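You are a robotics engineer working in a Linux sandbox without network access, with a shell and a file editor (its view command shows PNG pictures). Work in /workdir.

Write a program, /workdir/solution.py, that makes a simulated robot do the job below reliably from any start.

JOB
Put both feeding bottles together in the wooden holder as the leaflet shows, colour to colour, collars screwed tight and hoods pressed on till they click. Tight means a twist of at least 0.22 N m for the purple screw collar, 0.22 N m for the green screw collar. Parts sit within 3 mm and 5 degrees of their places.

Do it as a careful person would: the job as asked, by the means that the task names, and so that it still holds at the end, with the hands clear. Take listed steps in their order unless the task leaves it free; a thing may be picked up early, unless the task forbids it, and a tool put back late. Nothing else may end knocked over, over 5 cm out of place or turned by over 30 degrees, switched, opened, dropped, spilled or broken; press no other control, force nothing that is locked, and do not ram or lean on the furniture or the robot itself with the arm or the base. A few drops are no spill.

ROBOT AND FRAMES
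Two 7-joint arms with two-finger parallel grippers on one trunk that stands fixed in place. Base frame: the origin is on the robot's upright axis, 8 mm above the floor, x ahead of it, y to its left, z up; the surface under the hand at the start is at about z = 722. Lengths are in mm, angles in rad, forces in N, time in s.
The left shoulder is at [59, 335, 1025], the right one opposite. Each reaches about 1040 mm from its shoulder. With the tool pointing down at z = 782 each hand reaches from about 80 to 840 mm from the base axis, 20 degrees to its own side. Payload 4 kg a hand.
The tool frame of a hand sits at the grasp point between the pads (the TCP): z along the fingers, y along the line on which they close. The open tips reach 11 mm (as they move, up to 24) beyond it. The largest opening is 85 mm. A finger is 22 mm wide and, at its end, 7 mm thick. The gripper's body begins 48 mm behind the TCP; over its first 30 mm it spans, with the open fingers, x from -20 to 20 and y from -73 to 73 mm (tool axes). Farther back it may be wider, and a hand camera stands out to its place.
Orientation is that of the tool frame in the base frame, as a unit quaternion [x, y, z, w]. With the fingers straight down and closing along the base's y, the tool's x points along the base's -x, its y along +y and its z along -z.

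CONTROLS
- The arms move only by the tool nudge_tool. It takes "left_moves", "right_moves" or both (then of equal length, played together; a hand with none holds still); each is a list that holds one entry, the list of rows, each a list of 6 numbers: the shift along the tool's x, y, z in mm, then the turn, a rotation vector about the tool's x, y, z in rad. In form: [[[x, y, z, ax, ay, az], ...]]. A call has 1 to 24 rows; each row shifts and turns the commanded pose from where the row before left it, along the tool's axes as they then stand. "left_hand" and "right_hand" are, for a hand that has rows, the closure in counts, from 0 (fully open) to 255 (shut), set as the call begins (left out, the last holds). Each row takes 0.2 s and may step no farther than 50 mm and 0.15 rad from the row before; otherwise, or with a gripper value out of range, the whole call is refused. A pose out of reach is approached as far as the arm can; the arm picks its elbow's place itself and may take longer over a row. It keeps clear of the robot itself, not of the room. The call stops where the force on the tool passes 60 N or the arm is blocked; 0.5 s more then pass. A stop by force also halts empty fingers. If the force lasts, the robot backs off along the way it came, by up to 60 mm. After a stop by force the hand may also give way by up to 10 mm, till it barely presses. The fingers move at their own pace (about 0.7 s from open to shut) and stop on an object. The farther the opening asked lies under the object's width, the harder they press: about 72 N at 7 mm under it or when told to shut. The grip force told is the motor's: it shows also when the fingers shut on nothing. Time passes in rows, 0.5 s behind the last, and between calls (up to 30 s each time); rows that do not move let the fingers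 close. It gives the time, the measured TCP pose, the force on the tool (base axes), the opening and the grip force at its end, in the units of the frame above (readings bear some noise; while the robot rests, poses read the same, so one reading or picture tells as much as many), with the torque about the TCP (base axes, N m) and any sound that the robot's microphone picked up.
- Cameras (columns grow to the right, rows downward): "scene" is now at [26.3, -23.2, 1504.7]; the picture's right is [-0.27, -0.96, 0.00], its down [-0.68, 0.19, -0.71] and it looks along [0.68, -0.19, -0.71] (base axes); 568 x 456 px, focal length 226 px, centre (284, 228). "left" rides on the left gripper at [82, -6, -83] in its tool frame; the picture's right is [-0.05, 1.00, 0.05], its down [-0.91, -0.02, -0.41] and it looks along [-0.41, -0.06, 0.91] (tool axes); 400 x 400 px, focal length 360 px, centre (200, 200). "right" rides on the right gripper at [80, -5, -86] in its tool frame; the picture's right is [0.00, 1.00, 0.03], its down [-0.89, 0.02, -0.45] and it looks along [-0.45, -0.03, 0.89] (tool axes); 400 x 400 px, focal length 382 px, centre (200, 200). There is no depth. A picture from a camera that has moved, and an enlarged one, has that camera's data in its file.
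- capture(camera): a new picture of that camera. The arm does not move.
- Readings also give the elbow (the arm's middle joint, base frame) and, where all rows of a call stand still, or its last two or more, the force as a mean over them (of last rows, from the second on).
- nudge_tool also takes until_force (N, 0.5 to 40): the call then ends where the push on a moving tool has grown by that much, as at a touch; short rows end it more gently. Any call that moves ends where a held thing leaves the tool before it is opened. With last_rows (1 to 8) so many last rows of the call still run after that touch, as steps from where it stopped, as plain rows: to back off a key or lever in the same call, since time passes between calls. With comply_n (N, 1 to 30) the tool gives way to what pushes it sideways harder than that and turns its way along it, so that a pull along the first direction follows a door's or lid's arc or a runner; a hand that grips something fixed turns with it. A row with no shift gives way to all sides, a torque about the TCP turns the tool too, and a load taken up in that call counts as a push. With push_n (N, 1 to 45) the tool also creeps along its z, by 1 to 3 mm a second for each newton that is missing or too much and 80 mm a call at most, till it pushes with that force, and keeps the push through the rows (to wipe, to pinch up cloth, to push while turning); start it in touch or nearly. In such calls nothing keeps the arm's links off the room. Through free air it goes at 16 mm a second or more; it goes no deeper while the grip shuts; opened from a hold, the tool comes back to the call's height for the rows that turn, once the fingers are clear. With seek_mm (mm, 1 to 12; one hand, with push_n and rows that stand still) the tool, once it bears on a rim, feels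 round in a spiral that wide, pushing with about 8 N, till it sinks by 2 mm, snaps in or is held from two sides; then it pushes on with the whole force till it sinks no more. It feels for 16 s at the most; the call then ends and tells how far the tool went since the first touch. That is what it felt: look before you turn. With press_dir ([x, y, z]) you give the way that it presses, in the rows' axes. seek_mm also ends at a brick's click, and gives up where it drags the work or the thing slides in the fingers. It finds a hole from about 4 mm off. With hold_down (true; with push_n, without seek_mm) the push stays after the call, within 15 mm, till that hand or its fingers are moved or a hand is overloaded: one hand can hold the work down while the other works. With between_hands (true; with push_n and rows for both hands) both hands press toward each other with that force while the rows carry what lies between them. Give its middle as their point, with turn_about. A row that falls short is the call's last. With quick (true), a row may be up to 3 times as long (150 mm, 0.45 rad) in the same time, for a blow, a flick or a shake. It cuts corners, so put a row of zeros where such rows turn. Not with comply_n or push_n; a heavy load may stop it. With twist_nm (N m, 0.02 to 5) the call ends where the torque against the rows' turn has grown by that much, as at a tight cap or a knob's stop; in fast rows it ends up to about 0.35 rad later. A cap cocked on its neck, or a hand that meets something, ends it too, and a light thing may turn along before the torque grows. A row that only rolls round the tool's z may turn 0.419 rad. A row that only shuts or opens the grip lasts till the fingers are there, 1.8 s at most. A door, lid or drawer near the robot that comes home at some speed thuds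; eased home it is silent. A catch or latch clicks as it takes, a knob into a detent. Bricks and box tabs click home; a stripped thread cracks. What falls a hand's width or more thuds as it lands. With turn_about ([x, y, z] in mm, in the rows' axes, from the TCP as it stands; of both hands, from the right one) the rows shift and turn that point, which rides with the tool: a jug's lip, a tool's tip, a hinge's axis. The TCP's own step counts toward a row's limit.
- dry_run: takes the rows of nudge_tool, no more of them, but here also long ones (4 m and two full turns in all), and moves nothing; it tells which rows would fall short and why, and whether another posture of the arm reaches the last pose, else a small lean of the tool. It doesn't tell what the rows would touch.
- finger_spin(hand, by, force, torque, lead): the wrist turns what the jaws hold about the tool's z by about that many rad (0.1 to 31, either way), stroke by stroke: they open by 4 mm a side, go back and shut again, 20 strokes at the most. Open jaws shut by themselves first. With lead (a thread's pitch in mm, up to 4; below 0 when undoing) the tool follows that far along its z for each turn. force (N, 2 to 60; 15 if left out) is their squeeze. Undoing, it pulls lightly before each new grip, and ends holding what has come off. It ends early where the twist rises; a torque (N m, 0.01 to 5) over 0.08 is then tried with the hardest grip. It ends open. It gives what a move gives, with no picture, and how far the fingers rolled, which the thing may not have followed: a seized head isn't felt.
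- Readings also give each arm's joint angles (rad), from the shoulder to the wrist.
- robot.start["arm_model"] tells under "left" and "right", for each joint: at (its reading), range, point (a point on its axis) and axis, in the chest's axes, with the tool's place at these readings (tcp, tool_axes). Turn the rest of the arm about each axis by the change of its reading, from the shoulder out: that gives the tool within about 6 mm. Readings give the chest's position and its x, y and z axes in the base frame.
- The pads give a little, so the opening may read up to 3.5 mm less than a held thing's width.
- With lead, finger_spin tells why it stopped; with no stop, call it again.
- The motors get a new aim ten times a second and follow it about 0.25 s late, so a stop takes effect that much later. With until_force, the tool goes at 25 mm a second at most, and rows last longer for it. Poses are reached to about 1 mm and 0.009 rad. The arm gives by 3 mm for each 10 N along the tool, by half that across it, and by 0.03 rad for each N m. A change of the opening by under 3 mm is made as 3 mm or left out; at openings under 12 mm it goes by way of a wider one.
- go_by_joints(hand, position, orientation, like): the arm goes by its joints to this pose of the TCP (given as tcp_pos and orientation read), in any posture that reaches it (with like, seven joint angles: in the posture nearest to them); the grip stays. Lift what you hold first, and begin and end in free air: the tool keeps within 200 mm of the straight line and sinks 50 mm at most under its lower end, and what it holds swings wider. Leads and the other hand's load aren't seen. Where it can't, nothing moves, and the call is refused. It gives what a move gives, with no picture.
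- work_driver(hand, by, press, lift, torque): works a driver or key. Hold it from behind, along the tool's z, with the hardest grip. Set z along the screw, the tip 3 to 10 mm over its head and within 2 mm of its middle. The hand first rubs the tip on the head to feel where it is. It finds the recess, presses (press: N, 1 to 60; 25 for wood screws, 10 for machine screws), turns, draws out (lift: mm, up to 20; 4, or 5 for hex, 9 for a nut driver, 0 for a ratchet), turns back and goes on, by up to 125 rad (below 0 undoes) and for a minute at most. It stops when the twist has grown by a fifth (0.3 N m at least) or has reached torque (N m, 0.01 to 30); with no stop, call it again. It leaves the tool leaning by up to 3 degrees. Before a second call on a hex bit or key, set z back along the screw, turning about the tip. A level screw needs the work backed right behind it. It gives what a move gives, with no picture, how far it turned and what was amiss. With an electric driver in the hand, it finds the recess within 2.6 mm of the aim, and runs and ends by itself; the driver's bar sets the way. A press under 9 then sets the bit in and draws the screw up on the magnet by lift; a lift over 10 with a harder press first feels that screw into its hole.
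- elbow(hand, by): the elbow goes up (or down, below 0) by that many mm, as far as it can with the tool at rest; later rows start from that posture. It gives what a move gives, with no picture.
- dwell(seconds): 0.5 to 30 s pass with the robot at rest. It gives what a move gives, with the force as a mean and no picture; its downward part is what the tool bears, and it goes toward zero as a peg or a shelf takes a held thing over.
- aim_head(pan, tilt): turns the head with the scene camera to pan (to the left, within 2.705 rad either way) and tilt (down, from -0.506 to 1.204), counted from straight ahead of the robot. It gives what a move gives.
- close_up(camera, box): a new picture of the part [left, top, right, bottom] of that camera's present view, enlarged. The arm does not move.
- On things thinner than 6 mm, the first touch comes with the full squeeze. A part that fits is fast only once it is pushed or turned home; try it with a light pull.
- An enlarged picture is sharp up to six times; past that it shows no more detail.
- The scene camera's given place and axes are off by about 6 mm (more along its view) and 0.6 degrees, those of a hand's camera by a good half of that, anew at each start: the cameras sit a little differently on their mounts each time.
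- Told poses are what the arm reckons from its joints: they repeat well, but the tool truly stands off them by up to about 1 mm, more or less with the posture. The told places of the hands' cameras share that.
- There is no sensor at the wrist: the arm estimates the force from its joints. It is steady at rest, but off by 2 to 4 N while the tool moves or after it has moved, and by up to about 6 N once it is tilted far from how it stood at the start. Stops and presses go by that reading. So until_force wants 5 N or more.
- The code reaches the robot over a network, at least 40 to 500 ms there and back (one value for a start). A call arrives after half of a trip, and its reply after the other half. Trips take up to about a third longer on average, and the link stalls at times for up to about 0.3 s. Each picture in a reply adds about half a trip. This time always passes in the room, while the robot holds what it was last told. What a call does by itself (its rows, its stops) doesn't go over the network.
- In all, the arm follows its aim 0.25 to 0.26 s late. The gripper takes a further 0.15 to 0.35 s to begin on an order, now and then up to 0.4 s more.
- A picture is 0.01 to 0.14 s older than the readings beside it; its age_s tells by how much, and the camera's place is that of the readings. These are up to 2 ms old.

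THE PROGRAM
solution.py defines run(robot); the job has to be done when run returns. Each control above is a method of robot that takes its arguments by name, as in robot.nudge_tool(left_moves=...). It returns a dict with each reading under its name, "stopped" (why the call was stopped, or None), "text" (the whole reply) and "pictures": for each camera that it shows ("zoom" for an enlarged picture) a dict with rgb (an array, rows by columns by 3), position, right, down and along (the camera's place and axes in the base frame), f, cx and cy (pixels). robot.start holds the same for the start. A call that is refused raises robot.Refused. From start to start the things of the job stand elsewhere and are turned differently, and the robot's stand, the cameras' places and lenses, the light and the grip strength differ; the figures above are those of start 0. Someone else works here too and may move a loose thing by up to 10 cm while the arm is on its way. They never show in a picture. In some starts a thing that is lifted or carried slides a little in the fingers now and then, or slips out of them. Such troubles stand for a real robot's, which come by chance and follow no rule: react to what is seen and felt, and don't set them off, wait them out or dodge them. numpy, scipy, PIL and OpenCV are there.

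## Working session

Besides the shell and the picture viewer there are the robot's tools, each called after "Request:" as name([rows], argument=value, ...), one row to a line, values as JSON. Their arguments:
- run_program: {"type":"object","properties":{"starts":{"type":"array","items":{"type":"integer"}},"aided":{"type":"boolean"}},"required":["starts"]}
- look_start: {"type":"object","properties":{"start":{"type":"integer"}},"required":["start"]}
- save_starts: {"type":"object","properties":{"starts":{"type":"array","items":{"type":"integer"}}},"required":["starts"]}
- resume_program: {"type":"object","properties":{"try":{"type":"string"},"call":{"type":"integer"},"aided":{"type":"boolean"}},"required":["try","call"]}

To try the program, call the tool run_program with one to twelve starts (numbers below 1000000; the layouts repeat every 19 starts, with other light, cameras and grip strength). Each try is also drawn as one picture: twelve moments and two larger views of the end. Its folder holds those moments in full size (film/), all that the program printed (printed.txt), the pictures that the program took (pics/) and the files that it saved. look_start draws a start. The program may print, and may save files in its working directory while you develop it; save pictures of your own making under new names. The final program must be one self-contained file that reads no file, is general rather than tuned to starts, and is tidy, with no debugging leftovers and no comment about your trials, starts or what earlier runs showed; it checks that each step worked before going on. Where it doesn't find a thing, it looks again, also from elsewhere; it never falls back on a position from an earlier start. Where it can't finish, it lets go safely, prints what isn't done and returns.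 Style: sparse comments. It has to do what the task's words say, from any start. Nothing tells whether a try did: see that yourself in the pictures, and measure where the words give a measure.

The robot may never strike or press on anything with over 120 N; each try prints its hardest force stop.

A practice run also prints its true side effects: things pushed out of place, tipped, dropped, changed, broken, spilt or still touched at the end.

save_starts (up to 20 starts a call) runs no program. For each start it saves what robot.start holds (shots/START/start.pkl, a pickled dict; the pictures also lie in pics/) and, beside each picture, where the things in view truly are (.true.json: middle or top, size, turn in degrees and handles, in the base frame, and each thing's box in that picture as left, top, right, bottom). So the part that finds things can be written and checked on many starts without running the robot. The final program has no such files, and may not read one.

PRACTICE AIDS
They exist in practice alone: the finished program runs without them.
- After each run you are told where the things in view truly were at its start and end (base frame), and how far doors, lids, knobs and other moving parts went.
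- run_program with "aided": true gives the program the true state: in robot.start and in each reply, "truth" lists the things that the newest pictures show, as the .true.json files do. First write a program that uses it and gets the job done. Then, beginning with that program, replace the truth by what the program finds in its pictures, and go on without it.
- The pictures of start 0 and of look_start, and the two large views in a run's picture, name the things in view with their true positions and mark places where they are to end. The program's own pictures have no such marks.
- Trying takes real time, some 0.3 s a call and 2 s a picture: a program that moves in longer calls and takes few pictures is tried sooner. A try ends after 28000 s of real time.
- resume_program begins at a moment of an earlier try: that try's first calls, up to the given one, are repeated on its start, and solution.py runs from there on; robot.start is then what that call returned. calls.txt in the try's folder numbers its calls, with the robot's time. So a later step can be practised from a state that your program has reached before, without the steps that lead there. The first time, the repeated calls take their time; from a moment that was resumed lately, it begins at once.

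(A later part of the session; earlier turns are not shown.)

```bash
cd /workdir && cat src/g_plan.py
```

```text
# ---------------------------------------------------------------- planning

# The width at which a part is gripped, and the height on it down to which the fingers reach.
GRIPS = {"bottle": (52, 66), "insert": (22.4, 11.2), "tube": (15, 91), "teat": (27.6, 6),
         "collar": (46.5, 3), "hood": (48, 14)}
TILTS = (0, 0.15, 0.3, 0.45, 0.6, 0.75, 0.9, 1.05, 1.2, 1.4, -0.2, -0.45, -0.7, -0.9, -1.1, -1.4)
SPARE = 20


def width_of(body):
    return GRIPS[body.kind][0] * body.scale


def grasp_pose(body, yaw, tilt, floor, low=None):
    """The tool's pose for a grip across the body's axis; yaw and tilt count in the body's frame."""
    R = body.R @ tool_axes(yaw, tilt)
    tip = body.at(low or GRIPS[body.kind][1]) + np.sign(tilt) * 11 * (R[:, 0] - np.cos(2 * tilt) * body.R @ level(yaw))
    tip[2] = max(tip[2], floor + 2 + 11 * abs(R[2, 0]))
    return tip - R[:, 2] * tip_reach(width_of(body)), R


def cheapest(options):
    return min(options, key=lambda option: option[0])


class Planner:
    """Chooses hands, grips, viewpoints and paths that are in reach and clear of things."""

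    def __init__(self, table, hands):
        self.table, self.hands = table, hands

    def other(self, hand):
        return self.hands[hand is self.hands[0]]

    def gap(self, hand, p, R, q, but=()):
        """How far the hand and its load keep off the table, its things and the other arm."""
        balls = hand.balls(p, R, q, hand.opening)
        if hand.held:
            points = hand.held.carried(p, R).surface[::9]
            balls = np.vstack([balls, np.c_[points, np.zeros(len(points))]])
        return min(self.table.clearance(balls, but), (balls[:, 2] - balls[:, 3]).min() - self.table.z,
                   ball_gap(balls, self.other(hand).present_balls()))

    def effort(self, hand, body, yaw, tilt, but, rise=70.0, low=None):
        """How awkward it is to come down on a body with this grip."""
        p, R = grasp_pose(body, yaw, tilt, self.table.z, low)
        q, raised = hand.joints(p, R), hand.joints(p + UP * rise, R)
        if q is None or raised is None or R[2, 2] > 0.05:
            return np.inf
        balls = hand.balls(p, R, q, width_of(body) + SPARE)
        gap = min(self.table.clearance(balls, but), (balls[:, 2] - balls[:, 3])[PAD_BALLS:].min() - self.table.z)
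        if gap < -6:
            return np.inf
        strain = sum(max(0, 0.7 - j[3]) + 3 * max(0, 0.45 - abs(j[5])) for j in (q, raised))
        return strain + 0.12 * abs(q[6]) + 0.2 * abs(q[4]) + max(0, 18 - gap) ** 2 / 80 + 2 * max(0, 2 - gap)

    def best_yaw(self, hand, body, tilt, but, rise=70.0):
        across = heading(body.R[2])
        yaws = HEADINGS if body.lean < 0.3 else (across, across + np.pi)
        return cheapest((self.effort(hand, body, yaw, tilt, but, rise), yaw) for yaw in yaws)

    def carry(self, body, goal, beside, rise):
        """The cheapest way to take a body to a goal in one grip: (cost, hand, tilt, yaw there, yaw at the goal)."""
        ways, picks, puts = [], [], []
        for hand, tilt in itertools.product(self.hands, TILTS):
            hides_tip = body.kind == "tube" and 0.5 < tilt < 1
            slant = abs(tilt) + 0.2 * (tilt < 0) + 1.5 * hides_tip
            pick, yaw = self.best_yaw(hand, body, tilt, [body])
            put, goal_yaw = self.best_yaw(hand, goal, tilt, [body, *beside], rise)
            ways.append((pick + put + slant, hand, tilt, yaw, goal_yaw))
            picks.append(pick + slant / 2)
            puts.append(put + slant)
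        return cheapest(ways), min(picks) + min(puts)

    def stopover(self, body):
        """A bare place to set a body down at for a better grip, and the way there."""
        spots = self.table.free_spots(but=[body])
        options = []
        for spot in spots[:12:4]:
            lying = body.posed(body.p + spot - body.middle).resting(self.table.z)
            goals = [lying.turned(turn(UP * a), spot) for a in HEADINGS[::6]] if body.kind == "tube" else [
                body.posed(spot, np.eye(3))]
            options += [(*self.carry(body, goal, [], 70)[0], goal) for goal in goals]
            if cheapest(options)[0] < 2:
                break
        return cheapest(options)

    def vantage(self, hand, p, R, body, but=()):
        """A place near p from which the hand's camera sees as much as it can of a body."""
        others = self.table.bodies(but=[body, *but])
        options = []
        sideways = [np.zeros(3)] + [level(a) * r for r in (30, 60) for a in HEADINGS[::3]]
        for up, side in itertools.product((0, 35, 70, 120), sideways):
            place = p + UP * up + side
            q, detour = hand.joints(place, R), 0.002 * length(place - p)
            if q is None or (options and detour > cheapest(options)[0]) or self.gap(hand, place, R, q) < 12:
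                continue
            view = hand.camera(place, R)
            points = body.edges(view.eye, 5.0)[0]
            seen = view.shows(view.project(points), 15)
            for screen in hand.screens(place, R) + others:
                seen &= ~screen.hides(points, view.eye)
            options.append((1 - seen.mean() + detour, place))
        if not options:
            raise Trouble(f"there is no clear view of the {body.kind}")
        return cheapest(options)[1]

    def path(self, hand, p, R):
        """Poses by which the hand gets to (p, R) over whatever stands between."""
        def raised(place, axes, z):
            place = at_height(place, max(place[2], z))
            inward = -level(heading(place - axes[:, 2] * LINKS[2] - hand.shoulder))
            places = (place + inward * d for d in (0, 15, -15, 30, -30, 60, -60, 100, 150))
            return next(((v, axes) for v in places if hand.joints(v, axes) is not None), None)

        options = []
        for z in min(p[2], hand.p[2]) + np.arange(0, 330, 30):
            poses = [raised(hand.p, hand.R, 0), raised(hand.p, hand.R, z), raised(p, R, z), (p, R)]
            if None in poses:
                continue
            qs = [hand.joints(*pose) for pose in poses]
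            gaps = []
            for a, b in zip(qs, qs[1:]):
                for q in np.linspace(a, b, int(abs(b - a) @ [25, 20, 0, 15, 8, 8, 3]) + 2):
                    joints, axes = hand.chain(q)
                    gaps.append(self.gap(hand, joints[-1], axes, q))
            if min(gaps) > min(25, gaps[0] - 1, gaps[-1] - 1):
                return poses[1:]
            options.append((-min(gaps), poses[1:]))
        if not options or cheapest(options)[0] > -3:
            raise Trouble(f"the {hand.name} hand has no clear way")
        return cheapest(options)[1]

    def screwing(self, stack):
        """How one hand steadies a bottle, as (hand, yaw, tilt), and the other turns its collar."""
        bottle, collar = (b.posed(b.p, np.eye(3)) for b in (stack[0], stack[-1]))

        def grips(hand, body, tilt, rise, low=None):
            for yaw in HEADINGS:
                cost = self.effort(hand, body, yaw, tilt, stack, rise, low)
                p, R = grasp_pose(body, yaw, tilt, self.table.z, low)
                yield cost, yaw, hand.balls(p, R, hand.joints(p, R), width_of(body) + 12) if cost < 12 else None

        options = [(np.inf,)]
        for helper in self.hands:
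            turns = {tilt: list(grips(self.other(helper), collar, tilt, 55)) for tilt in (0, 0.15, 0.3, 0.45, -0.3)}
            for helper_tilt in (1.25, 1.4, 1.5):
                for cost, helper_yaw, holding in grips(helper, bottle, helper_tilt, 130, STEADY_AT):
                    if holding is None or cost > cheapest(options)[0]:
                        continue
                    for tilt, poses in turns.items():
                        costs = np.array([np.inf if balls is None else c + max(0, 12 - ball_gap(balls, holding)) ** 2 / 30
                                          for c, _, balls in poses])
                        for steps in (2, 3, 4, 6, 7):
                            worst = np.max([np.roll(costs, k) for k in range(steps + 1)], axis=0)
                            options.append((cost + worst.min() + 2 * abs(tilt) + 6 / steps,
                                            (helper, helper_yaw, helper_tilt),
                                            (HEADINGS[np.argmin(worst)], tilt, HEADINGS[steps])))
        if not np.isfinite(cheapest(options)[0]):
            raise Trouble("there is no room for both hands at the bottle")
        return cheapest(options)


STEADY_AT = 58


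def ball_gap(a, b):
    return float((cdist(a[:, :3], b[:, :3]) - a[:, 3:] - b[:, 3]).min())
```

```bash
cd /workdir && sed -n 1,330p src/h_job.py
```

```text
# ---------------------------------------------------------------- the job

SURE = 0.38
TOUCH = 7
# A grip makes these oval, so they are let go this far over their seats.
SOFT = {"teat": 8, "hood": 0}


def name_of(kind, colour):
    return f"{colour} {kind}" if kind not in PAINTS else f"{kind} of the {colour} bottle"


def solve_cameras(marks, sights):
    """The hand cameras' errors, the marks' places, the table's height and the scale.

    Each hand saw one mark from several sides: `sights` holds its (view, fitted body) pairs.
    """
    def unpack(x):
        rows = x[2:].reshape(-1, 8)
        return rows[:, :6], [Body(mark.kind, [*row[6:], x[0]], x[1], colour=mark.colour)
                             for mark, row in zip(marks, rows)]

    def misfit(x):
        out = []
        for error, mark, pairs in zip(*unpack(x), sights):
            out.append(error / [2.5, 2.5, 2.5, 0.005, 0.005, 0.005])
            for view, body in pairs:
                true = view.corrected(error)
                seen = view.axes @ (body.middle - view.eye) * mark.scale / body.scale
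                off = true.axes @ (mark.middle - true.eye) - seen
                out.append((off - 0.7 * unit(seen) * (off @ unit(seen))) / 0.25)
        return np.concatenate(out)

    start = np.concatenate([[marks[0].p[2], marks[0].scale], *([0] * 6 + [*mark.p[:2]] for mark in marks)])
    result = least_squares(misfit, least_squares(misfit, start, x_scale="jac").x, x_scale="jac", loss="soft_l1")
    return *unpack(result.x), float(np.sqrt(np.mean(result.fun ** 2)))


class Job:
    def __init__(self, robot):
        self.rig = Rig(robot)
        self.hands = [Hand(self.rig, name) for name in SIDES]
        self.table = Table()
        self.plan = Planner(self.table, self.hands)
        self.head_error = np.zeros(6)
        self.marks, self.sights, self.mark_pixels = [], [], []
        self.overview = None
        self.misses = 0
        self.staged = None
        self.fast = []

    # moving about

    def travel(self, hand, p, R):
        up, over, down = self.plan.path(hand, p, R)
        for pose, far in ((up, False), (over, True), (down, False)):
            shift, spin = length(pose[0] - hand.p), length(turn_of(pose[1] @ hand.R.T))
            if far and (shift > 90 or spin > 0.2):
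                hand.swing_to(*pose)
            elif (shift > 3 or spin > 0.02) and hand.move(*pose)["stopped"]:
                raise Trouble(f"the {hand.name} hand was stopped on its way")

    def park(self, hand):
        if length(hand.p - hand.rest[0]) > 20:
            self.travel(hand, *hand.rest)

    def rise(self, hand):
        """Lifts the hand straight up till it and its load are clear."""
        p, R = hand.p, hand.R
        top = p
        for up in range(0, 160, 10):
            q = hand.joints(p + UP * up, R)
            if q is not None:
                top = p + UP * up
                if self.plan.gap(hand, top, R, q) > 15:
                    break
        if top[2] > p[2] + 1:
            hand.move(top, step=12)

    def approach(self, hand, p, R, body):
        """Takes the hand near (p, R), to where it sees a body."""
        self.travel(hand, self.plan.vantage(hand, p, R, body), R)

    # looking

    def survey(self):
        """Maps the table from a mosaic of the head camera's close-ups."""
        for hand in self.hands:
            self.park(hand)
        whole = View.of(self.rig.call("capture", camera="scene")["pictures"]["scene"])
        rim = Sighting(whole, self.table.bare_points()).rim(self.table.z)
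        pixels = whole.project(np.array([[*p, self.table.z + up] for p in rim for up in (0, 60)]))
        zoom = 800 / whole.f
        tile = (whole.size / zoom).astype(int)
        low, high = (np.clip(v, 0, whole.size - tile) for v in (pixels.min(axis=0), pixels.max(axis=0) - tile))
        mosaic = View(cv2.resize(whole.rgb, None, fx=zoom, fy=zoom), whole.eye, whole.axes, whole.f * zoom,
                      (whole.centre + 0.5) * zoom - 0.5)
        steps = [np.linspace(a, b, int(np.ceil((b - a) / n)) + 1).astype(int) for a, b, n in zip(low, high, tile)]
        for corner in itertools.product(*steps):
            box = np.r_[corner, corner + tile].tolist()
            part = View.of(self.rig.call("close_up", camera="scene", box=box)["pictures"]["zoom"])
            k = mosaic.f / part.f
            cv2.warpAffine(part.rgb, np.c_[k * np.eye(2), mosaic.centre - k * part.centre], mosaic.size.tolist(),
                           mosaic.rgb, cv2.INTER_LINEAR, cv2.BORDER_TRANSPARENT)
        self.overview = mosaic.cropped((low + high + tile) / 2 * zoom, ((high - low + tile) / 2 + [10, 50]) * zoom)
        self.read_overview()

    def read_overview(self):
        self.table.take_in(self.overview.corrected(self.head_error), [h.held for h in self.hands if h.held])

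    def sweep(self, sort):
        """Looks for a part from above with the hands' cameras, beginning near the holder."""
        table = self.table
        spots = [np.array([x, y, table.z]) for x in (470, 660, 850) for y in range(-560, 561, 280)]
        for spot in [table.holder.p] + sorted(spots, key=lambda s: length(s - table.holder.p)):
            hand = min(self.hands, key=lambda h: length(h.shoulder - spot))
            tools = [tool_axes(heading(spot - hand.shoulder), tilt) for tilt in (0.3, 0.5, 0.7, 0.9, 0.1)]
            poses = [(spot - R @ (hand.lens.eye + 420 * hand.lens.axes[2]), R) for R in tools]
            poses = [(p, R) for p, R in poses
                     if hand.joints(p, R) is not None and self.plan.gap(hand, p, R, hand.joints(p, R)) > 20]
            if poses:
                self.park(self.plan.other(hand))
                self.travel(hand, *poses[0])
                found = Sighting(hand.look(), table.bare_points()).find(table, [sort], table.bodies())
                table.loose += found
                if found:
                    return

    def locate(self, sort):
        def candidates():
            return [b for b in self.table.loose if b.sort == sort]

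        if not candidates() and self.misses % 3 < 2:
            self.survey()
        if not candidates():
            self.sweep(sort)
        if not candidates():
            raise Trouble("it is nowhere to be seen")
        return candidates()

    def screens(self, hand, body):
        return hand.screens(hand.p, hand.R) + self.table.bodies(but=[body])

    def calibrate(self, hand):
        """Finds the error of a hand's camera by looking at one small part from several sides."""
        table = self.table

        def unfitness(body):
            room = table.clearance(np.array([[*body.at(90), 0]]), [body])
            return (abs(length((body.p - hand.shoulder)[:2]) - 480) / 100 + (80 - room) / 25 + 5 * body.lean
                    + ("insert", "collar", "teat").index(body.kind) / 2 - 2 * body.score)

        mark = min((b for b in table.loose if b.kind in ("insert", "collar", "teat")), key=unfitness, default=None)
        if mark is None:
            raise Trouble("no small part is to be seen")
        self.park(self.plan.other(hand))
        out, guess, pairs = heading(mark.p - hand.shoulder), mark, []
        for yaw, tilt, distance in ((0, 0, 230), (-2, 0, 190), (0, 0.45, 200), (0, -0.2, 300), (2, 0, 190)):
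            tools = [turn(level(out - np.pi / 2) * lean) @ tool_axes(out + yaw, tilt) for lean in np.arange(0, 1, 0.1)]
            poses = [(guess.middle - R[:, 2] * (distance + more), R) for R in tools for more in (0, 60)]
            poses = [(p, R) for p, R in poses
                     if hand.joints(p, R) is not None and self.plan.gap(hand, p, R, hand.joints(p, R)) > 35]
            if not poses:
                continue
            self.travel(hand, *poses[0])
            search = 24 if pairs else 42
            view, screens = hand.look(guess, search), self.screens(hand, mark)
            free = freedom((10, 10, 10), (0.005, 0.005, 0))
            body = max((fit(view, guess.posed(guess.p + k * (guess.middle - view.eye)), free, screens, search, 1.2)
                        for k in np.linspace(-0.09, 0.09, 10)), key=lambda b: b.score)
            if body.score > SURE:
                pairs.append((view, body))
                middle = view.on_plane(view.project(body.middle), mark.middle[2])
                scale = body.scale * length(middle - view.eye) / length(body.middle - view.eye)
                guess = Body(mark.kind, at_height(middle, mark.p[2]), scale, colour=mark.colour)
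            elif not pairs:
                break
        if len(pairs) < 4:
            raise Trouble(f"the {hand.name} camera lost sight of its mark")
        errors, marks, misfit = solve_cameras([*self.marks, guess], [*self.sights, pairs])
        if misfit > 1.5:
            raise Trouble(f"the {hand.name} camera's views disagree")
        self.marks = marks
        self.sights.append(pairs)
        self.mark_pixels.append(self.overview.corrected(self.head_error).project(mark.middle))
        for each, error in zip(self.hands, errors):
            each.camera_error = error
        table.z, table.scale, table.loose = marks[0].p[2], marks[0].scale, []
        self.align_head()

    def align_head(self):
        """Corrects the head camera so that it sees the marks where the hands measured them."""
        spread = np.array([5, 5, 8, 0.008, 0.008, 0.008])
        places = np.array([mark.middle for mark in self.marks])

        def misfit(x):
            return np.r_[x, (self.overview.corrected(x * spread).project(places) - self.mark_pixels).ravel()]

        self.head_error = least_squares(misfit, np.zeros(6)).x * spread
        self.read_overview()

    def examine(self, hand, body, search):
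        """Measures a loose part anew and enters it in the map."""
        table = self.table
        view, screens = hand.look(body, search + 4), self.screens(hand, body)
        guesses = [body]
        if search > 10 and body.surface[:, 2].min() < table.z + 10:
            others = [b for b in table.poses(*body.sort, fallen=True) if abs(b.lean - body.lean) > 0.3]
            guesses += [b.posed(b.p + at_height(body.middle - b.middle, 0)) for b in others if abs(b.axis[2]) > 0.99]
        seen = max((fit(view, g, sliding(g, 4, 0.7), screens, search) for g in guesses), key=lambda b: b.score)
        table.loose.remove(body)
        if seen.score < SURE:
            self.misses += 1
            raise Trouble(f"the {body.kind} is not where it was seen")
        table.loose.append(seen)
        return seen

    def examine_held(self, hand):
        """Measures how the load sits in the fingers."""
        if not hand.grips:
            raise Trouble(f"the {hand.held.kind} has slipped out of the fingers")
        p, R, guess = hand.p, hand.R, hand.load
        view, pivot = hand.look(guess, 10), p + R[:, 2] * (tip_reach(hand.opening) - 7)
        free, screens = freedom((2, 0.7, 2), (0.015, 0.05, 0), R), [Fingers(p, R, hand.opening)]
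        seen = fit(view, guess, free, screens, reach=1.5, pivot=pivot)
        for tilt, drop in itertools.product((0, -0.12, 0.12, -0.3, 0.3), (0, 5, 10)):
            if seen.score < 0.6:
                slid = guess.posed(guess.p - UP * drop).turned(turn(R[:, 1] * tilt), pivot)
                slid = fit(view, slid, 2 * free, screens, 7, pivot=pivot)
                seen = slid if slid.score > seen.score + 0.03 else seen
        if seen.score < 0.8 * SURE:
            raise Trouble(f"the {guess.kind} does not sit in the fingers as it should")
        hand.held = seen.seen_from(p, R)

    def base_of(self, colour):
        """The thing by which the next part's seat is measured."""
        return ([self.table.holder] + [b for b in self.table.stacks[colour] if b.kind != "tube"])[-1]

    def examine_fixed(self, hand, body):
        """Measures anew where the holder or a part in it stands."""
        seen = fit(hand.look(body, 16), body, sliding(body, 3, 0.7), self.screens(hand, body), 14)
        if seen.score < 0.85 * SURE:
            raise Trouble(f"the {body.kind} is not where it was")
        if body is self.table.holder:
            self.table.move_holder(seen)
        else:
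            body.p = at_height(seen.p, body.p[2])
        return seen

    # handling

    def lower(self, hand, p, R, step=2.5):
        """Moves down to p, feeling for a touch; tells how far short it ended."""
        touches = 0
        for _ in range(12):
            before = hand.p[2]
            goal = p if before - p[2] < 16 * step else at_height(p, before - 12 * step)
            touched = bool(hand.move(goal, R, step, until_force=TOUCH)["stopped"])
            touches += touched
            if hand.p[2] < p[2] + 2.7 or hand.p[2] > before - 0.7 or touches == 3 or (goal is p and not touched):
                break
        return hand.p[2] - p[2]

    def pick(self, hand, body, yaw, tilt):
        table, width = self.table, width_of(body)
        self.park(self.plan.other(hand))
        hand.grip(width + SPARE)
        p, R = grasp_pose(body, yaw, tilt, table.z)
        rise = UP * max(55, body.surface[:, 2].max() + 40 - p[2])
        self.approach(hand, p + rise, R, body)
        for search in (22, 8, 8, 8):
            last, body = body, self.examine(hand, body, search)
            if angle(last.axis, body.axis) > 0.4:
                raise Trouble(f"the {body.kind} lies another way than it seemed to")
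            p, R = grasp_pose(body, yaw, tilt, table.z)
            if length(hand.p - p) < 3:
                break
            hand.settle(at_height(p, hand.p[2]), R)
            if self.lower(hand, p, R, 5) > 3:
                raise Trouble(f"the fingers met something beside the {body.kind}")
        hand.settle(p, R)
        hand.grip(width - (4 if body.kind in SOFT else 6.5))
        table.loose.remove(body)
        if not hand.grips or hand.opening > width + 4:
            hand.grip(width + SPARE)
            raise Trouble(f"the fingers missed the {body.kind}")
        squash = min(1, hand.opening / width) if body.kind in SOFT else 1
        held = Body(body.kind, body.p, body.scale, body.R @ turn(UP * yaw), body.colour, squash)
        hand.held = held.seen_from(hand.p, hand.R)
        hand.held.p[1] -= hand.held.at(GRIPS[body.kind][1])[1]
        if hand.move(hand.p + rise, step=12)["stopped"] or not hand.grips:
            raise Trouble(f"the {body.kind} did not come up with the hand")

    def upright_pose(self, hand, R, foot, axis=UP):
        """The tool's pose, near R, in which its load stands at `foot`."""
        R = swing(R @ hand.held.axis, axis) @ R
        return foot - R @ hand.held.p, R

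    def release(self, hand):
        """Lets go and lifts the hand clear; gives the body as it was left."""
        load = hand.load
        hand.grip(width_of(load) + SPARE)
        hand.held = None
        hand.move(hand.p + UP * max(40, load.surface[:, 2].max() + 38 - hand.p[2]), step=15)
        return Body(load.kind, load.p, load.scale, load.R, load.colour)

    def set_down(self, hand, goal, R):
        """Puts the load on a bare place of the table."""
        self.travel(hand, *self.upright_pose(hand, R, goal.p + UP * 40, goal.axis))
        self.examine_held(hand)
        p, R = self.upright_pose(hand, hand.R, goal.p, goal.axis)
        hand.settle(p + UP * 12, R)
        self.lower(hand, p - UP, R)
        self.table.loose.append(goal.posed(at_height(self.release(hand).p, goal.p[2])))

    def put_on(self, hand, colour, R):
        """Sets the load into its seat on one of the bottles."""
        table, kind = self.table, hand.held.kind
        stack = table.stacks[colour]
        rim = max(b.top[2] for b in [table.holder, *stack])
        for _ in range(4):
            p, R = self.upright_pose(hand, R, at_height(table.seat(kind, colour), rim + 22))
            self.approach(hand, p, R, self.base_of(colour))
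            self.examine_fixed(hand, self.base_of(colour))
            self.examine_held(hand)
            seat = table.seat(kind, colour)
            p, R = self.upright_pose(hand, hand.R, seat)
            self.travel(hand, p + UP * (rim + 20 - seat[2]), R)
```

```bash
cd /workdir && sed -n 330,800p src/h_job.py; cat dev/zdebug.py
```

```text
            self.travel(hand, p + UP * (rim + 20 - seat[2]), R)
            hand.settle(p + UP * (rim + 5 - seat[2]), R)
            if self.lower(hand, p + UP * SOFT.get(kind, -1), R) < 3.5:
                break
            hand.move(p + UP * (rim + 22 - seat[2]), step=10)
        else:
            raise Trouble(f"the {kind} does not go into its seat")
        if not hand.grips:
            raise Trouble(f"the {kind} has slipped out of the fingers")
        if kind == "hood":
            self.press(hand)
        stack.append(self.release(hand).posed(seat, np.eye(3)))
        self.check_seated(hand, colour)

    def check_seated(self, hand, colour):
        """Makes sure that the newest part of a bottle is in its seat; else it counts as loose again."""
        table, stack = self.table, self.table.stacks[colour]
        part = stack[-1]
        self.approach(hand, hand.p, hand.R, part)
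        view, screens = hand.look(part, 12), self.screens(hand, part)
        seats = [table.seat(part.kind, colour, heights) for heights in (HOME, PUT_ON)]
        seen = max((fit(view, part.posed(seat), freedom((1.5, 1.5, 2), (0.04, 0.04, 0)), screens, search)
                    for seat in seats for search in (0, 8)), key=lambda b: b.score)
        off = seen.top - part.posed(seats[0]).top
        if seen.score < 0.85 * SURE or seen.lean > 0.08 or length(off[:2]) > 3.5 or seen.p[2] > seats[1][2] + 2.5:
            stack.pop()
            table.loose += [seen] if seen.score > SURE else []
            raise Trouble(f"the {part.kind} is not in its seat")
        part.p = at_height(seen.middle, np.clip(seen.p[2], seats[0][2], seats[1][2]))

    def press(self, hand):
        """Pushes straight down till something snaps; tells whether it did."""
        start, idle = hand.p, hand.reading("contact_force")
        aim, snapped = start, False
        for _ in range(20):
            step = at_height(0.8 * (start - hand.p), -1.8)
            reply, aim = hand.move(hand.p + step), aim + step
            snapped = "snap" in str(reply.get("heard")) or "click" in str(reply.get("heard"))
            if reply["stopped"]:
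                return snapped
            if snapped or (hand.reading("contact_force") - idle)[2] > 47 or start[2] - hand.p[2] > 13:
                break
        hand.move(hand.p + (hand.p - aim))
        return snapped

    def add(self, kind, colour):
        """Fetches a part and puts it on its bottle, with a stop on the table where that helps."""
        table = self.table
        for _ in range(3):
            bodies = self.locate(sort_of(kind, colour))
            seat, stack = table.seat(kind, colour), table.stacks[colour]
            side = np.sign(seat[1] - table.holder.p[1])
            body = max(bodies, key=lambda b: side * b.p[1] + 2000 * (b is self.staged))
            rise = max(b.top[2] for b in [table.holder, *stack]) - seat[2] + 45
            (cost, hand, tilt, yaw, goal_yaw), apart = self.plan.carry(body, body.posed(seat, np.eye(3)), stack, rise)
            if cost < apart + 0.6 or (np.isfinite(cost) and (kind == "tube" or body is self.staged)):
                self.pick(hand, body, yaw, tilt)
                return self.put_on(hand, colour, tool_axes(goal_yaw, tilt))
            cost, hand, tilt, yaw, goal_yaw, goal = self.plan.stopover(body)
            if not np.isfinite(cost):
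                break
            self.pick(hand, body, yaw, tilt)
            self.set_down(hand, goal, goal.R @ tool_axes(goal_yaw, tilt))
            self.staged = table.loose[-1]
        raise Trouble("it is out of reach")

    def screw(self, colour):
        """One hand steadies the bottle while the other runs the collar down and tightens it."""
        table, stack = self.table, self.table.stacks[colour]
        bottle, collar = stack[0], stack[-1]
        _, (helper, helper_yaw, helper_tilt), (yaw, tilt, stroke) = self.plan.screwing(stack)
        hand = self.plan.other(helper)
        self.park(hand)
        helper.grip(width_of(bottle) + SPARE)
        p, R = grasp_pose(bottle, helper_yaw, helper_tilt, table.z, STEADY_AT)
        self.approach(helper, p + UP * 130 * table.scale, R, collar)
        self.examine_fixed(helper, collar)
        bottle.p = at_height(collar.p, bottle.p[2])
        p, R = grasp_pose(bottle, helper_yaw, helper_tilt, table.z, STEADY_AT)
        above = at_height(p, helper.p[2])
        helper.settle(above, R)
        if self.lower(helper, p, R, 5) > 3:
            raise Trouble("the fingers met something beside the bottle")
        helper.settle(p, R)
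        helper.grip(width_of(bottle) - 8)
        if not helper.grips:
            raise Trouble("the fingers missed the bottle")
        hand.grip(width_of(collar) + 12)
        p, R = grasp_pose(collar, yaw - stroke / 2, tilt, table.z)
        self.approach(hand, p + UP * 65, R, collar)
        self.examine_fixed(hand, collar)
        p, R = grasp_pose(collar, yaw - stroke / 2, tilt, table.z)
        hand.settle(at_height(p, hand.p[2]), R)
        if self.lower(hand, p, R, 5) > 3:
            raise Trouble("the fingers met something beside the collar")
        tight = self.turn_home(hand, collar, table.seat("collar", colour, HOME)[2], yaw, tilt, stroke)
        self.orbit(hand, collar, yaw - stroke / 2, tilt)
        hand.move(hand.p + UP * 65, step=15)
        self.check_seated(hand, colour)
        self.park(hand)
        helper.grip(width_of(bottle) + SPARE)
        helper.move(above, step=15)
        if not tight or collar.p[2] > table.seat("collar", colour, HOME)[2] + 2:
            raise Trouble("the collar has not come tight")
        self.fast.append(collar)

    def orbit(self, hand, collar, yaw, tilt):
        """Swings the open fingers round the collar to a yaw."""
        now = heading(np.cross(UP, hand.R[:, 1]))
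        by = wrap(yaw - now)
        poses = [grasp_pose(collar, a, tilt, self.table.z) for a in np.linspace(now, now + by, int(abs(by) / 0.14) + 2)]
        if hand.follow(poses)["stopped"]:
            raise Trouble("the hand met something beside the collar")
        hand.move(*poses[-1])

    def turn_home(self, hand, collar, home, yaw, tilt, stroke):
        """Turns the collar stroke by stroke till it holds a twist well over the one asked."""
        def twist(by, step, torque):
            p, R = hand.p, hand.R
            turns = [(turn(-UP * a), a) for a in np.linspace(0, by, int(by / step) + 2)[1:]]
            reply = hand.follow([(collar.p + T @ (p - collar.p) - UP * lead * a, T @ R) for T, a in turns],
                                twist_nm=torque)
            done = -turn_of(hand.R @ R.T)[2]
            collar.p[2] = max(home, collar.p[2] - lead * done)
            return bool(reply["stopped"])

        lead, snug = 0.52 * collar.scale, False
        for _ in range(int(22 / stroke) + 4):
            self.orbit(hand, collar, yaw, tilt)
            hand.grip(0)
            if abs(hand.opening - width_of(collar)) > 6:
                raise Trouble("the fingers missed the collar")
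            tight = snug and twist(0.5, 0.03, 0.55)
            snug = tight or (not snug and twist(stroke, 0.14, 0.3))
            hand.grip(width_of(collar) + 12)
            if tight:
                return True
        return False

    def snap(self, colour):
        """Presses a hood that has not clicked yet with the finger tips."""
        table, stack = self.table, self.table.stacks[colour]
        hood, home = stack[-1], table.seat("hood", colour, HOME)[2]
        if hood.p[2] < home + 3:
            return self.fast.append(hood)
        raise Trouble("the hood has not clicked")

    # keeping on

    def recover(self):
        """Frees the hands, puts down what they still hold and looks at the table anew."""
        for hand in sorted(self.hands, key=lambda h: h.R[2, 2]):
            if not hand.grips:
                hand.held = None
            if not hand.held:
                hand.grip(hand.opening + 15)
            self.rise(hand)
            if hand.held:
                self.put_aside(hand)
            self.park(hand)
        self.survey()

    def put_aside(self, hand):
        table, load = self.table, hand.load
        spot = table.free_spots()[0]
        R = turn(UP * wrap(heading(spot - hand.shoulder) - heading(hand.p - hand.shoulder))) @ hand.R
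        self.set_down(hand, Body(load.kind, spot, load.scale, colour=load.colour), R)

    def steps_left(self):
        """What is still to do, in the leaflet's order, as (name, method, arguments)."""
        table = self.table
        for hand in self.hands[len(self.marks):]:
            yield f"checking the {hand.name} camera", self.calibrate, [hand]
        if not table.holder:
            yield "finding the holder", self.find_holder, []
            return
        far_first = sorted(COLOURS, key=lambda colour: -table.seat("bottle", colour)[0])
        for (k, kind), colour in itertools.product(enumerate(ORDER), far_first):
            stack = table.stacks[colour]
            if len(stack) <= k:
                yield f"putting on the {name_of(kind, colour)}", self.add, [kind, colour]
            if kind in ("collar", "hood") and not (len(stack) > k and stack[k] in self.fast):
                yield f"fastening the {name_of(kind, colour)}", self.screw if kind == "collar" else self.snap, [colour]

    def begin(self):
        for hand in self.hands:
            hand.swing_to(*hand.rest)
        self.rig.call("aim_head", pan=0.0, tilt=0.9)
        self.survey()

    def run(self):
        self.begin()
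        failures, upset = Counter(), False
        while step := next(self.steps_left(), None):
            name, method, arguments = step
            if failures[name] >= 6:
                raise Trouble(name)
            try:
                if upset:
                    self.recover()
                    upset = False
                else:
                    method(*arguments)
            except Trouble as trouble:
                print(f"{name}: {trouble}")
                failures[name] += 1
                upset = True
        for hand in self.hands:
            self.park(hand)


def run(robot):
    try:
        Job(robot).run()
    except Trouble as trouble:
        print(f"Not done: {trouble}")


# ======== development only
import pickle, time, traceback
from PIL import Image
np.set_printoptions(precision=2, suppress=True, linewidth=200)
LOG=open('log.txt','w',buffering=1); G={'n':0,'truth':[],'fits':[],'job':None}
def log(*a): print(G['n'],*a,file=LOG)
def flush_fit():
    F=G['fits']
    if F:
        n,v,g,b,sc,T=max(F,key=lambda f:f[3].score); G['fits']=[]
        im=v.rgb.copy()
        for u in outline(v,b,sc)[1]: im[int(u[1]+.5),int(u[0]+.5)]=(255,0,0)
        cv2.putText(im,'%.2f'%b.score,(2,26),0,.45,(255,255,0)); Image.fromarray(im).save('f%04d_%s.png'%(n,b.kind))
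        pickle.dump(((v.eye,v.axes,v.f,v.centre),[(x.kind,x.p,x.scale,x.R,x.colour,x.squash) if isinstance(x,Body) else (x.p,x.R,x.half*2) for x in [F[0][2],b,*sc]]),open('f%04d.pkl'%n,'wb'))
        c=[o for o in T if b.kind in o['name'].split()[-1]]
        e=min(((b.middle-o['centre'],o['tilt']) for o in c),key=lambda t:length(t[0]),default='')
        print(n,'   fit',b.kind,'%.2f'%b.score,'(first %.2f of %d)'%(F[0][3].score,len(F)),'p',b.p,'moved',b.p-F[0][2].p,'lean %.3f'%b.lean,'ERR',e,file=LOG)
_call=Rig.call
def call(self,control,**k):
    flush_fit(); G['n']+=1
    r=_call(self,control,**k)
    if r.get('truth'): G['truth']=r['truth']
    if r.get('stopped') or r.get('heard') or 'out of reach' in r['text']:
        h=k.get('hand') or ('left' if 'left_moves' in k else 'right')
        log('   >',control,h,(r.get('stopped') or '')[:70],r.get('heard',''),'SHORT'*('out of reach' in r['text']),r.get(h+'_tcp_pos'),r.get(h+'_contact_force'))
    return r
Rig.call=call
_fit=fit
def fit(view,guess,free,screens=(),*a,**k):
    b=_fit(view,guess,free,screens,*a,**k)
    if view.size[0]==400: G['fits'].append((G['n'],view,guess.posed(guess.p),b,[s.posed(s.p) if isinstance(s,Body) else s for s in screens],G['truth']))
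    return b
def short(a):
    if isinstance(a,Hand): return a.name
    if isinstance(a,Body): return '%s/%s%s^%.2f'%(a.kind,a.colour or '',a.p.round(1),a.lean)
    if isinstance(a,np.ndarray): return str(a.round(1)) if a.ndim==1 else 'R'
    if isinstance(a,(tuple,list)): return '('+' '.join(map(short,a))+')'
    if isinstance(a,float): return '%.2f'%a
    return str(a)
def trace(cls,name,after=None,before=True):
    f=getattr(cls,name)
    def g(self,*a,**k):
        flush_fit()
        if before: log('t=%.0f'%G['job'].rig.readings['clock'],name,*map(short,a))
        try: r=f(self,*a,**k)
        except Trouble as t:
            flush_fit()
            if not hasattr(t,'seen'): t.seen=1; log('TROUBLE in',name,t)
            raise
        flush_fit()
        if after: log('  ',name,'->',after(self,r,*a))
        return r
    setattr(cls,name,g)
def state(job):
    B=lambda x:x and (x.kind,x.p,x.scale,x.R,x.colour,x.squash); t=job.table
    pickle.dump(dict(err=[h.camera_error for h in job.hands],lens=[(h.lens.eye,h.lens.axes,h.lens.f,h.lens.centre) for h in job.hands],head=job.head_error,z=t.z,scale=t.scale,rim=t.rim,holder=B(t.holder),stand=B(t.stand),
        loose=[B(b) for b in t.loose],stacks={c:[B(b) for b in s] for c,s in t.stacks.items()},clutter=np.packbits(t.clutter<0)),open('state%04d.pkl'%G['n'],'wb'))
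for n in('pick','put_on','set_down','recover','sweep','check_seated'): trace(Job,n)
for n in('add','screw','snap'): trace(Job,n,lambda s,r,*a:state(s))
trace(Job,'calibrate',lambda s,r,*a:(state(s),[h.camera_error*[1,1,1,57,57,57] for h in s.hands],s.head_error*[1,1,1,57,57,57],s.table.z,s.table.scale))
trace(Job,'read_overview',lambda s,r:' '.join(short(b)+':%.2f'%b.score for b in [s.table.holder,s.table.stand,*s.table.loose] if b),False)
trace(Job,'lower',lambda s,r,h,p,*a:'short %.1f off %s F %s'%(r,(h.p-p)[:2],h.reading('contact_force')),False)
trace(Job,'press',lambda s,r,h:(r,h.p,h.reading('contact_force')))
trace(Job,'turn_home',lambda s,r,*a:r)
trace(Hand,'grip',lambda s,r,w:'%s asked %.1f got %.1f F %.0f'%(s.name,w,s.opening,s.reading('grip_force')),False)
for n in('carry','screwing'): trace(Planner,n,lambda s,r,*a:short(r),False)
_init=Job.__init__
def init(self,robot): G['job']=self; _init(self,robot)
Job.__init__=init
_run=run
def run(robot):
    t0=time.time(); c0=time.process_time()
    try: _run(robot)
    finally: flush_fit(); print('real %.0f cpu %.0f'%(time.time()-t0,time.process_time()-c0))
```

```bash
cd /workdir && dev/lg 022 190 700 | head -230
```

```text
191 t=303 add teat purple
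191 carry -> ((0.02 right 0 0.52 0.26) 0.02)
191 t=303 pick right teat/[581.8 -1. 722.4]^0.00 0.52 0
195 fit teat 0.74 p [581.69 -0.77 721.99] moved [-0.15 0.18 -0.37] lean 0.001 ERR (([-0.3 , 1.23, -0.82]), 0)
199 lower -> short -0.3 off [-0.3 -0.44] F [0.6 0.6 -0.6]
200 fit teat 0.05 p [586.03 -7.44 722.04] moved [4.34 -6.67 0.04] lean 0.001 ERR (([-34.96, -66.43, -0.78]), 0)
200 TROUBLE in pick the teat is not where it was seen
200 t=316 recover
211 read_overview -> holder/[661.9 -289.8 722.4]^0.00:0.00 stand/[706.6 177.7 722.1]^0.00:0.00 teat/[620.8 59.4 722.4]^0.00:0.73 teat/[689.8 -4.9 722.4]^0.00:0.72 hood/pu
211 t=323 add teat purple
211 carry -> ((0.10 right 0 1.31 0.26) 0.02)
211 t=323 pick right teat/[620.8 59.4 722.4]^0.00 1.31 0
214 fit teat 0.75 p [620.53 59.91 722.35] moved [-0.22 0.49 -0.01] lean 0.001 ERR (([-0.48, 0.92, -0.47]), 0)
218 lower -> short 0.2 off [0.29 -0.32] F [0.3 1.3 -1.5]
219 fit teat 0.74 p [620.24 59.27 721.67] moved [-0.29 -0.64 -0.67] lean 0.001 ERR (([-0.76, 0.29, -1.14]), 0)
223 grip -> right asked 22.6 got 18.7 F 41
224 > nudge_tool right stopped in row 3 (right hand): the held thing left the tool; the comma [621.1, 58.9, 776.3] [-0.1, -0.5, -0.9]
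224 TROUBLE in pick the teat did not come up with the hand
224 t=343 recover
235 read_overview -> holder/[661.9 -289.8 722.4]^0.00:0.00 stand/[706.6 177.7 722.1]^0.00:0.00 teat/[621.1 58.9 722.4]^0.00:0.75 teat/[690.1 -5. 722.4]^0.00:0.78 hood/pur
235 t=351 add teat purple
235 carry -> ((0.10 right 0 1.31 0.26) 0.02)
235 t=351 pick right teat/[621.1 58.9 722.4]^0.00 1.31 0
238 fit teat 0.77 p [620.36 59.16 722.18] moved [-0.72 0.29 -0.18] lean 0.001 ERR (([-0.66, 1.16, -0.64]), 0)
242 lower -> short 0.9 off [0.66 0.43] F [0.3 0.1 1.2]
243 fit teat 0.75 p [620.54 58.8 721.74] moved [0.18 -0.36 -0.44] lean 0.001 ERR (([-0.48, 0.81, -1.08]), 0)
247 grip -> right asked 22.6 got 23.7 F 6
248 t=371 put_on right purple R
250 fit insert 0.67 p [676.56 -244.21 841.59] moved [-0.01 0.54 -0.38] lean 0.000 ERR (([0.56, 0.78, 0.24]), 0)
251 fit teat 0.74 p [675.96 -244.84 927.37] moved [-0.49 -0.08 -0.47] lean 0.021 ERR (([0.27, 0.52, -1.45]), 0)
256 lower -> short 0.2 off [0.22 -0.65] F [0.6 0.7 0.4]
258 t=384 check_seated right purple
259 fit teat 0.69 p [676.39 -243.83 850.78] moved [-0.17 0.39 -0.83] lean 0.009 ERR (([0.39, 1.36, -1.04]), 1)
259 t=384 add teat green
259 carry -> ((0.16 right 0.15 0.52 0.00) 0.08)
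259 t=384 pick right teat/[690.1 -5. 722.4]^0.00 0.52 0.15
264 fit teat 0.76 p [689.63 -4.5 721.97] moved [-0.42 0.48 -0.38] lean 0.001 ERR (([-0.35, 1.52, -0.84]), 0)
268 lower -> short -0.1 off [0.28 0.05] F [-0.8 0.1 -0.4]
269 fit teat 0.73 p [689.44 -4.75 721.76] moved [-0.19 -0.26 -0.22] lean 0.002 ERR (([-0.53, 1.27, -1.06]), 0)
273 grip -> right asked 22.6 got 23.1 F 6
274 t=401 put_on right green R
278 fit insert 0.71 p [646.27 -336.48 841.77] moved [-0.92 0.11 -0.19] lean 0.000 ERR (([0.27, 0.52, 0.42]), 0)
279 fit teat 0.71 p [626.8 -314.73 894.31] moved [0.59 -0.19 1.56] lean 0.021 ERR (([1.25, 0.37, 0.49]), 0)
284 lower -> short 0.9 off [0.13 0.08] F [-0.5 0.3 0.1]
286 t=416 check_seated right green
287 fit teat 0.80 p [646.59 -336.65 851.03] moved [0.33 -0.16 -0.58] lean 0.005 ERR (([0.69, 1.34, 0.21]), 0)
287 t=416 add collar purple
287 carry -> ((0.20 right 0.15 0.79 0.26) 0.02)
287 t=416 pick right collar/purple[535.4 231. 722.4]^0.00 0.79 0.15
291 fit collar 0.65 p [534.23 230.62 722.02] moved [-1.18 -0.36 -0.34] lean 0.000 ERR (([-0.76, 0.62, -0.82]), 0)
293 lower -> short -1.7 off [-0.31 -0.09] F [0.7 0.5 0.5]
294 fit collar 0.68 p [534.07 230.66 722.34] moved [-0.17 0.03 0.32] lean 0.001 ERR (([-0.93, 0.66, -0.5 ]), 0)
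298 grip -> right asked 38.4 got 44.7 F 56
299 t=433 put_on right purple R
301 fit teat 0.72 p [676.55 -243.62 851.12] moved [0.16 0.01 -0.49] lean 0.003 ERR (([0.53, 1.43, -0.69]), 1)
302 fit collar 0.69 p [655.45 -222.33 918.51] moved [0.19 0.5 0.27] lean 0.002 ERR (([0.44, 0.68, -0.32]), 0)
310 lower -> short 1.2 off [-0.42 0.13] F [-0.7 0.3 1.3]
312 t=450 check_seated right purple
316 fit collar 0.67 p [676.14 -244.21 845.25] moved [-0.41 -0.59 6.85] lean 0.004 ERR (([0.18, 0.81, -0.59]), 0)
316 t=454 screw purple
316 screwing -> (1.11 (left 5.50 1.40) (0.00 0 1.83))
321 fit collar 0.65 p [674.99 -244.65 845.19] moved [-1.19 -0.46 -0.06] lean 0.000 ERR (([-1.01, 0.36, -0.64]), 0)
326 lower -> short -0.1 off [0.67 0.59] F [0.3 0.2 0.2]
330 grip -> left asked 42.2 got 48.9 F 56
333 fit collar 0.61 p [675.92 -244.41 845.39] moved [0.93 0.24 0.14] lean 0.001 ERR (([0.92, 0.59, -0.45]), 0)
337 lower -> short 0.8 off [0.78 0.61] F [-0.3 0.8 -0.4]
337 t=494 turn_home right collar/purple[675.9 -244.4 845.3]^0.00 838.40 0.00 0 1.83
340 grip -> right asked 0.0 got 44.5 F 70
345 grip -> right asked 0.0 got 44.7 F 70
350 grip -> right asked 0.0 got 44.7 F 69
351 > nudge_tool right stopped in row 11 (right hand): the torque grew by the amount asked; t [675.8, -245.1, 867.9] [0.5, 0.4, 1.1]
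355 grip -> right asked 0.0 got 44.5 F 71
360 grip -> right asked 0.0 got 44.5 F 69
361 > nudge_tool right stopped in row 14 (right hand): the torque grew by the amount asked; t [675.6, -244.6, 865.4] [0.7, -0.3, -1.7]
365 grip -> right asked 0.0 got 43.9 F 71
370 grip -> right asked 0.0 got 43.7 F 70
375 grip -> right asked 0.0 got 45.2 F 70
380 grip -> right asked 0.0 got 43.9 F 69
385 grip -> right asked 0.0 got 45.2 F 70
386 > nudge_tool right stopped in row 13 (right hand): the torque grew by the amount asked; t [675.5, -245.4, 862.6] [0.6, 0.5, 0.3]
390 grip -> right asked 0.0 got 44.7 F 70
391 > nudge_tool right stopped in row 4 (right hand): the torque grew by the amount asked; th [675.4, -245.3, 863.8] [-1.1, -0.7, -0.5]
392 turn_home -> True
395 t=616 check_seated right purple
397 fit collar 0.62 p [675.21 -244.8 837.28] moved [-1.34 -1.18 -1.11] lean 0.009 ERR (([0.25, 1.12, -0.55]), 0)
400 t=626 add collar green
400 carry -> ((0.02 right 0 0.79 0.00) 0.02)
400 t=626 pick right collar/green[581.4 116.3 722.3]^0.00 0.79 0
405 fit collar 0.66 p [580.43 116.46 722. ] moved [-0.97 0.15 -0.35] lean 0.000 ERR (([-0.57, 1.46, -0.83]), 0)
407 lower -> short -0.5 off [-0.43 0.44] F [0.6 0.3 -0.4]
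408 fit collar 0.67 p [580.28 116.17 722.24] moved [-0.15 -0.29 0.23] lean 0.001 ERR (([-0.72, 1.17, -0.6 ]), 0)
412 grip -> right asked 38.4 got 43.7 F 42
413 t=651 put_on right green R
416 fit teat 0.77 p [646.51 -336.95 851.17] moved [-0.19 -0.29 -0.44] lean 0.001 ERR (([0.54, 0.04, 0.36]), 0)
417 fit collar 0.72 p [625.55 -315.59 919.16] moved [0.59 0.16 0.62] lean 0.004 ERR (([0.59, 0.41, 0.32]), 0)
423 lower -> short 1.3 off [0.25 -0.03] F [-0.9 0.4 2.1]
425 t=670 check_seated right green
426 fit collar 0.74 p [645.95 -337. 845.21] moved [-0.56 -0.04 6.81] lean 0.011 ERR (([0.05, 1.01, -0.63]), 0)
426 t=670 screw green
426 screwing -> (1.34 (left 6.02 1.40) (0.52 0 1.83))
432 fit collar 0.68 p [644.9 -337.41 845.27] moved [-1.15 -0.42 0.06] lean 0.000 ERR (([-1.1 , 0.59, -0.57]), 0)
437 lower -> short -1.1 off [0.1 1.07] F [-0.3 -0.1 -1.7]
439 grip -> left asked 42.2 got 49.1 F 57
442 fit collar 0.66 p [646.67 -336.47 845.23] moved [1.77 0.95 0.01] lean 0.000 ERR (([0.67, 1.53, -0.61]), 0)
447 lower -> short 0.7 off [-0.07 0.07] F [1.1 -0.1 -0.9]
447 t=710 turn_home right collar/green[646.7 -336.5 845.2]^0.00 838.40 0.52 0 1.83
450 grip -> right asked 0.0 got 43.7 F 71
455 grip -> right asked 0.0 got 45.2 F 71
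456 > nudge_tool right stopped in row 8 (right hand): the torque grew by the amount asked; th [646.6, -337.2, 868.2] [-0.8, -0.9, 0.4]
460 grip -> right asked 0.0 got 44.7 F 71
465 grip -> right asked 0.0 got 44.7 F 70
470 grip -> right asked 0.0 got 44.7 F 70
475 grip -> right asked 0.0 got 44.7 F 69
480 grip -> right asked 0.0 got 44.5 F 70
481 > nudge_tool right stopped in row 6 (right hand): the torque grew by the amount asked; th [647.4, -336.6, 865.1] [-0.2, -1.0, -1.0]
485 grip -> right asked 0.0 got 43.9 F 70
490 grip -> right asked 0.0 got 43.7 F 70
495 grip -> right asked 0.0 got 45.2 F 70
500 grip -> right asked 0.0 got 43.7 F 69
501 > nudge_tool right stopped in row 10 (right hand): the torque grew by the amount asked; t [646.2, -337.1, 862.0] [-0.4, 0.2, -0.9]
505 grip -> right asked 0.0 got 44.5 F 70
506 > nudge_tool right stopped in row 3 (right hand): the torque grew by the amount asked; th [646.9, -337.1, 863.9] [0.1, 0.9, 0.0]
507 turn_home -> True
510 t=836 check_seated right green
512 fit collar 0.64 p [646.16 -337.23 837.55] moved [-0.35 -0.27 -0.85] lean 0.005 ERR (([0.2 , 0.81, -0.29]), 0)
515 t=845 add hood purple
515 carry -> ((0.03 right 0 6.02 0.26) 0.03)
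515 t=845 pick right hood/purple[525.6 -505. 722.3]^0.00 6.02 0
520 fit hood 0.63 p [526.31 -505.37 721.39] moved [0.67 -0.33 -0.94] lean 0.000 ERR (([0.31, 0.62, -0.57]), 0)
524 lower -> short -0.3 off [0.79 0.28] F [-0.3 1.2 -0.8]
525 fit hood 0.68 p [526.11 -505.25 721.62] moved [-0.2 0.12 0.23] lean 0.001 ERR (([0.1 , 0.77, -0.34]), 0)
529 grip -> right asked 42.3 got 43.9 F 11
530 t=869 put_on right purple R
533 fit collar 0.56 p [675.46 -245.65 838.04] moved [0.21 -0.77 -0.36] lean 0.000 ERR (([0.46, 0.35, 0.2 ]), 0)
534 fit hood 0.68 p [654.35 -265.25 953.21] moved [0.58 0.61 0.69] lean 0.021 ERR (([-0.92, 0.28, -0.76]), 0)
539 lower -> short -0.0 off [0.23 1.08] F [0.3 -0.4 -0.4]
539 t=882 press right
545 > nudge_tool right snap [675.6, -243.8, 883.7] [0.9, 0.5, 4.5]
546 press -> (True, ([676.2, -244. , 883.9]), ([0.3, 0.3, 0. ]))
548 t=890 check_seated right purple
549 fit hood 0.67 p [674.1 -245.69 846.83] moved [-1.35 -0.04 -3.14] lean 0.023 ERR (([-1.41, 0.99, -3.14]), 0)
549 t=890 snap purple
549 t=890 add hood green
549 carry -> ((0.00 right 0 0.79 0.00) 0.00)
549 t=890 pick right hood/green[491.6 96.7 722.4]^0.00 0.79 0
554 fit hood 0.63 p [493.08 96.7 721.2 ] moved [1.47 0.03 -1.16] lean 0.001 ERR (([0.1 , 0.71, -0.76]), 0)
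558 lower -> short -0.2 off [-0.21 0.09] F [0.5 0.3 -1.3]
559 fit hood 0.72 p [492.51 96.33 720.99] moved [-0.57 -0.37 -0.21] lean 0.001 ERR (([-0.48, 0.34, -0.97]), 0)
563 grip -> right asked 42.3 got 44.7 F 18
564 t=909 put_on right green R
568 fit collar 0.62 p [646.18 -337.51 837.97] moved [-0.02 -0.32 -0.42] lean 0.000 ERR (([0.17, 0.49, 0.14]), 0)
569 fit hood 0.80 p [616.48 -336.87 917.65] moved [0.49 0.33 0.36] lean 0.036 ERR (([-1.44, 0.97, -1.33]), 0)
577 lower -> short 1.0 off [-0.61 0.13] F [-1.3 -0.6 -1.2]
577 t=926 press right
585 > nudge_tool right snap [646.7, -337.7, 882.1] [1.1, 0.2, 5.8]
586 press -> (True, ([647.3, -337.7, 882.2]), ([0.9, 0. , 1.1]))
588 t=936 check_seated right green
589 fit hood 0.64 p [645.36 -337.95 847.35] moved [-0.82 -0.43 -2.62] lean 0.021 ERR (([-1.14, 0.26, -2.61]), 0)
589 t=936 snap green
```

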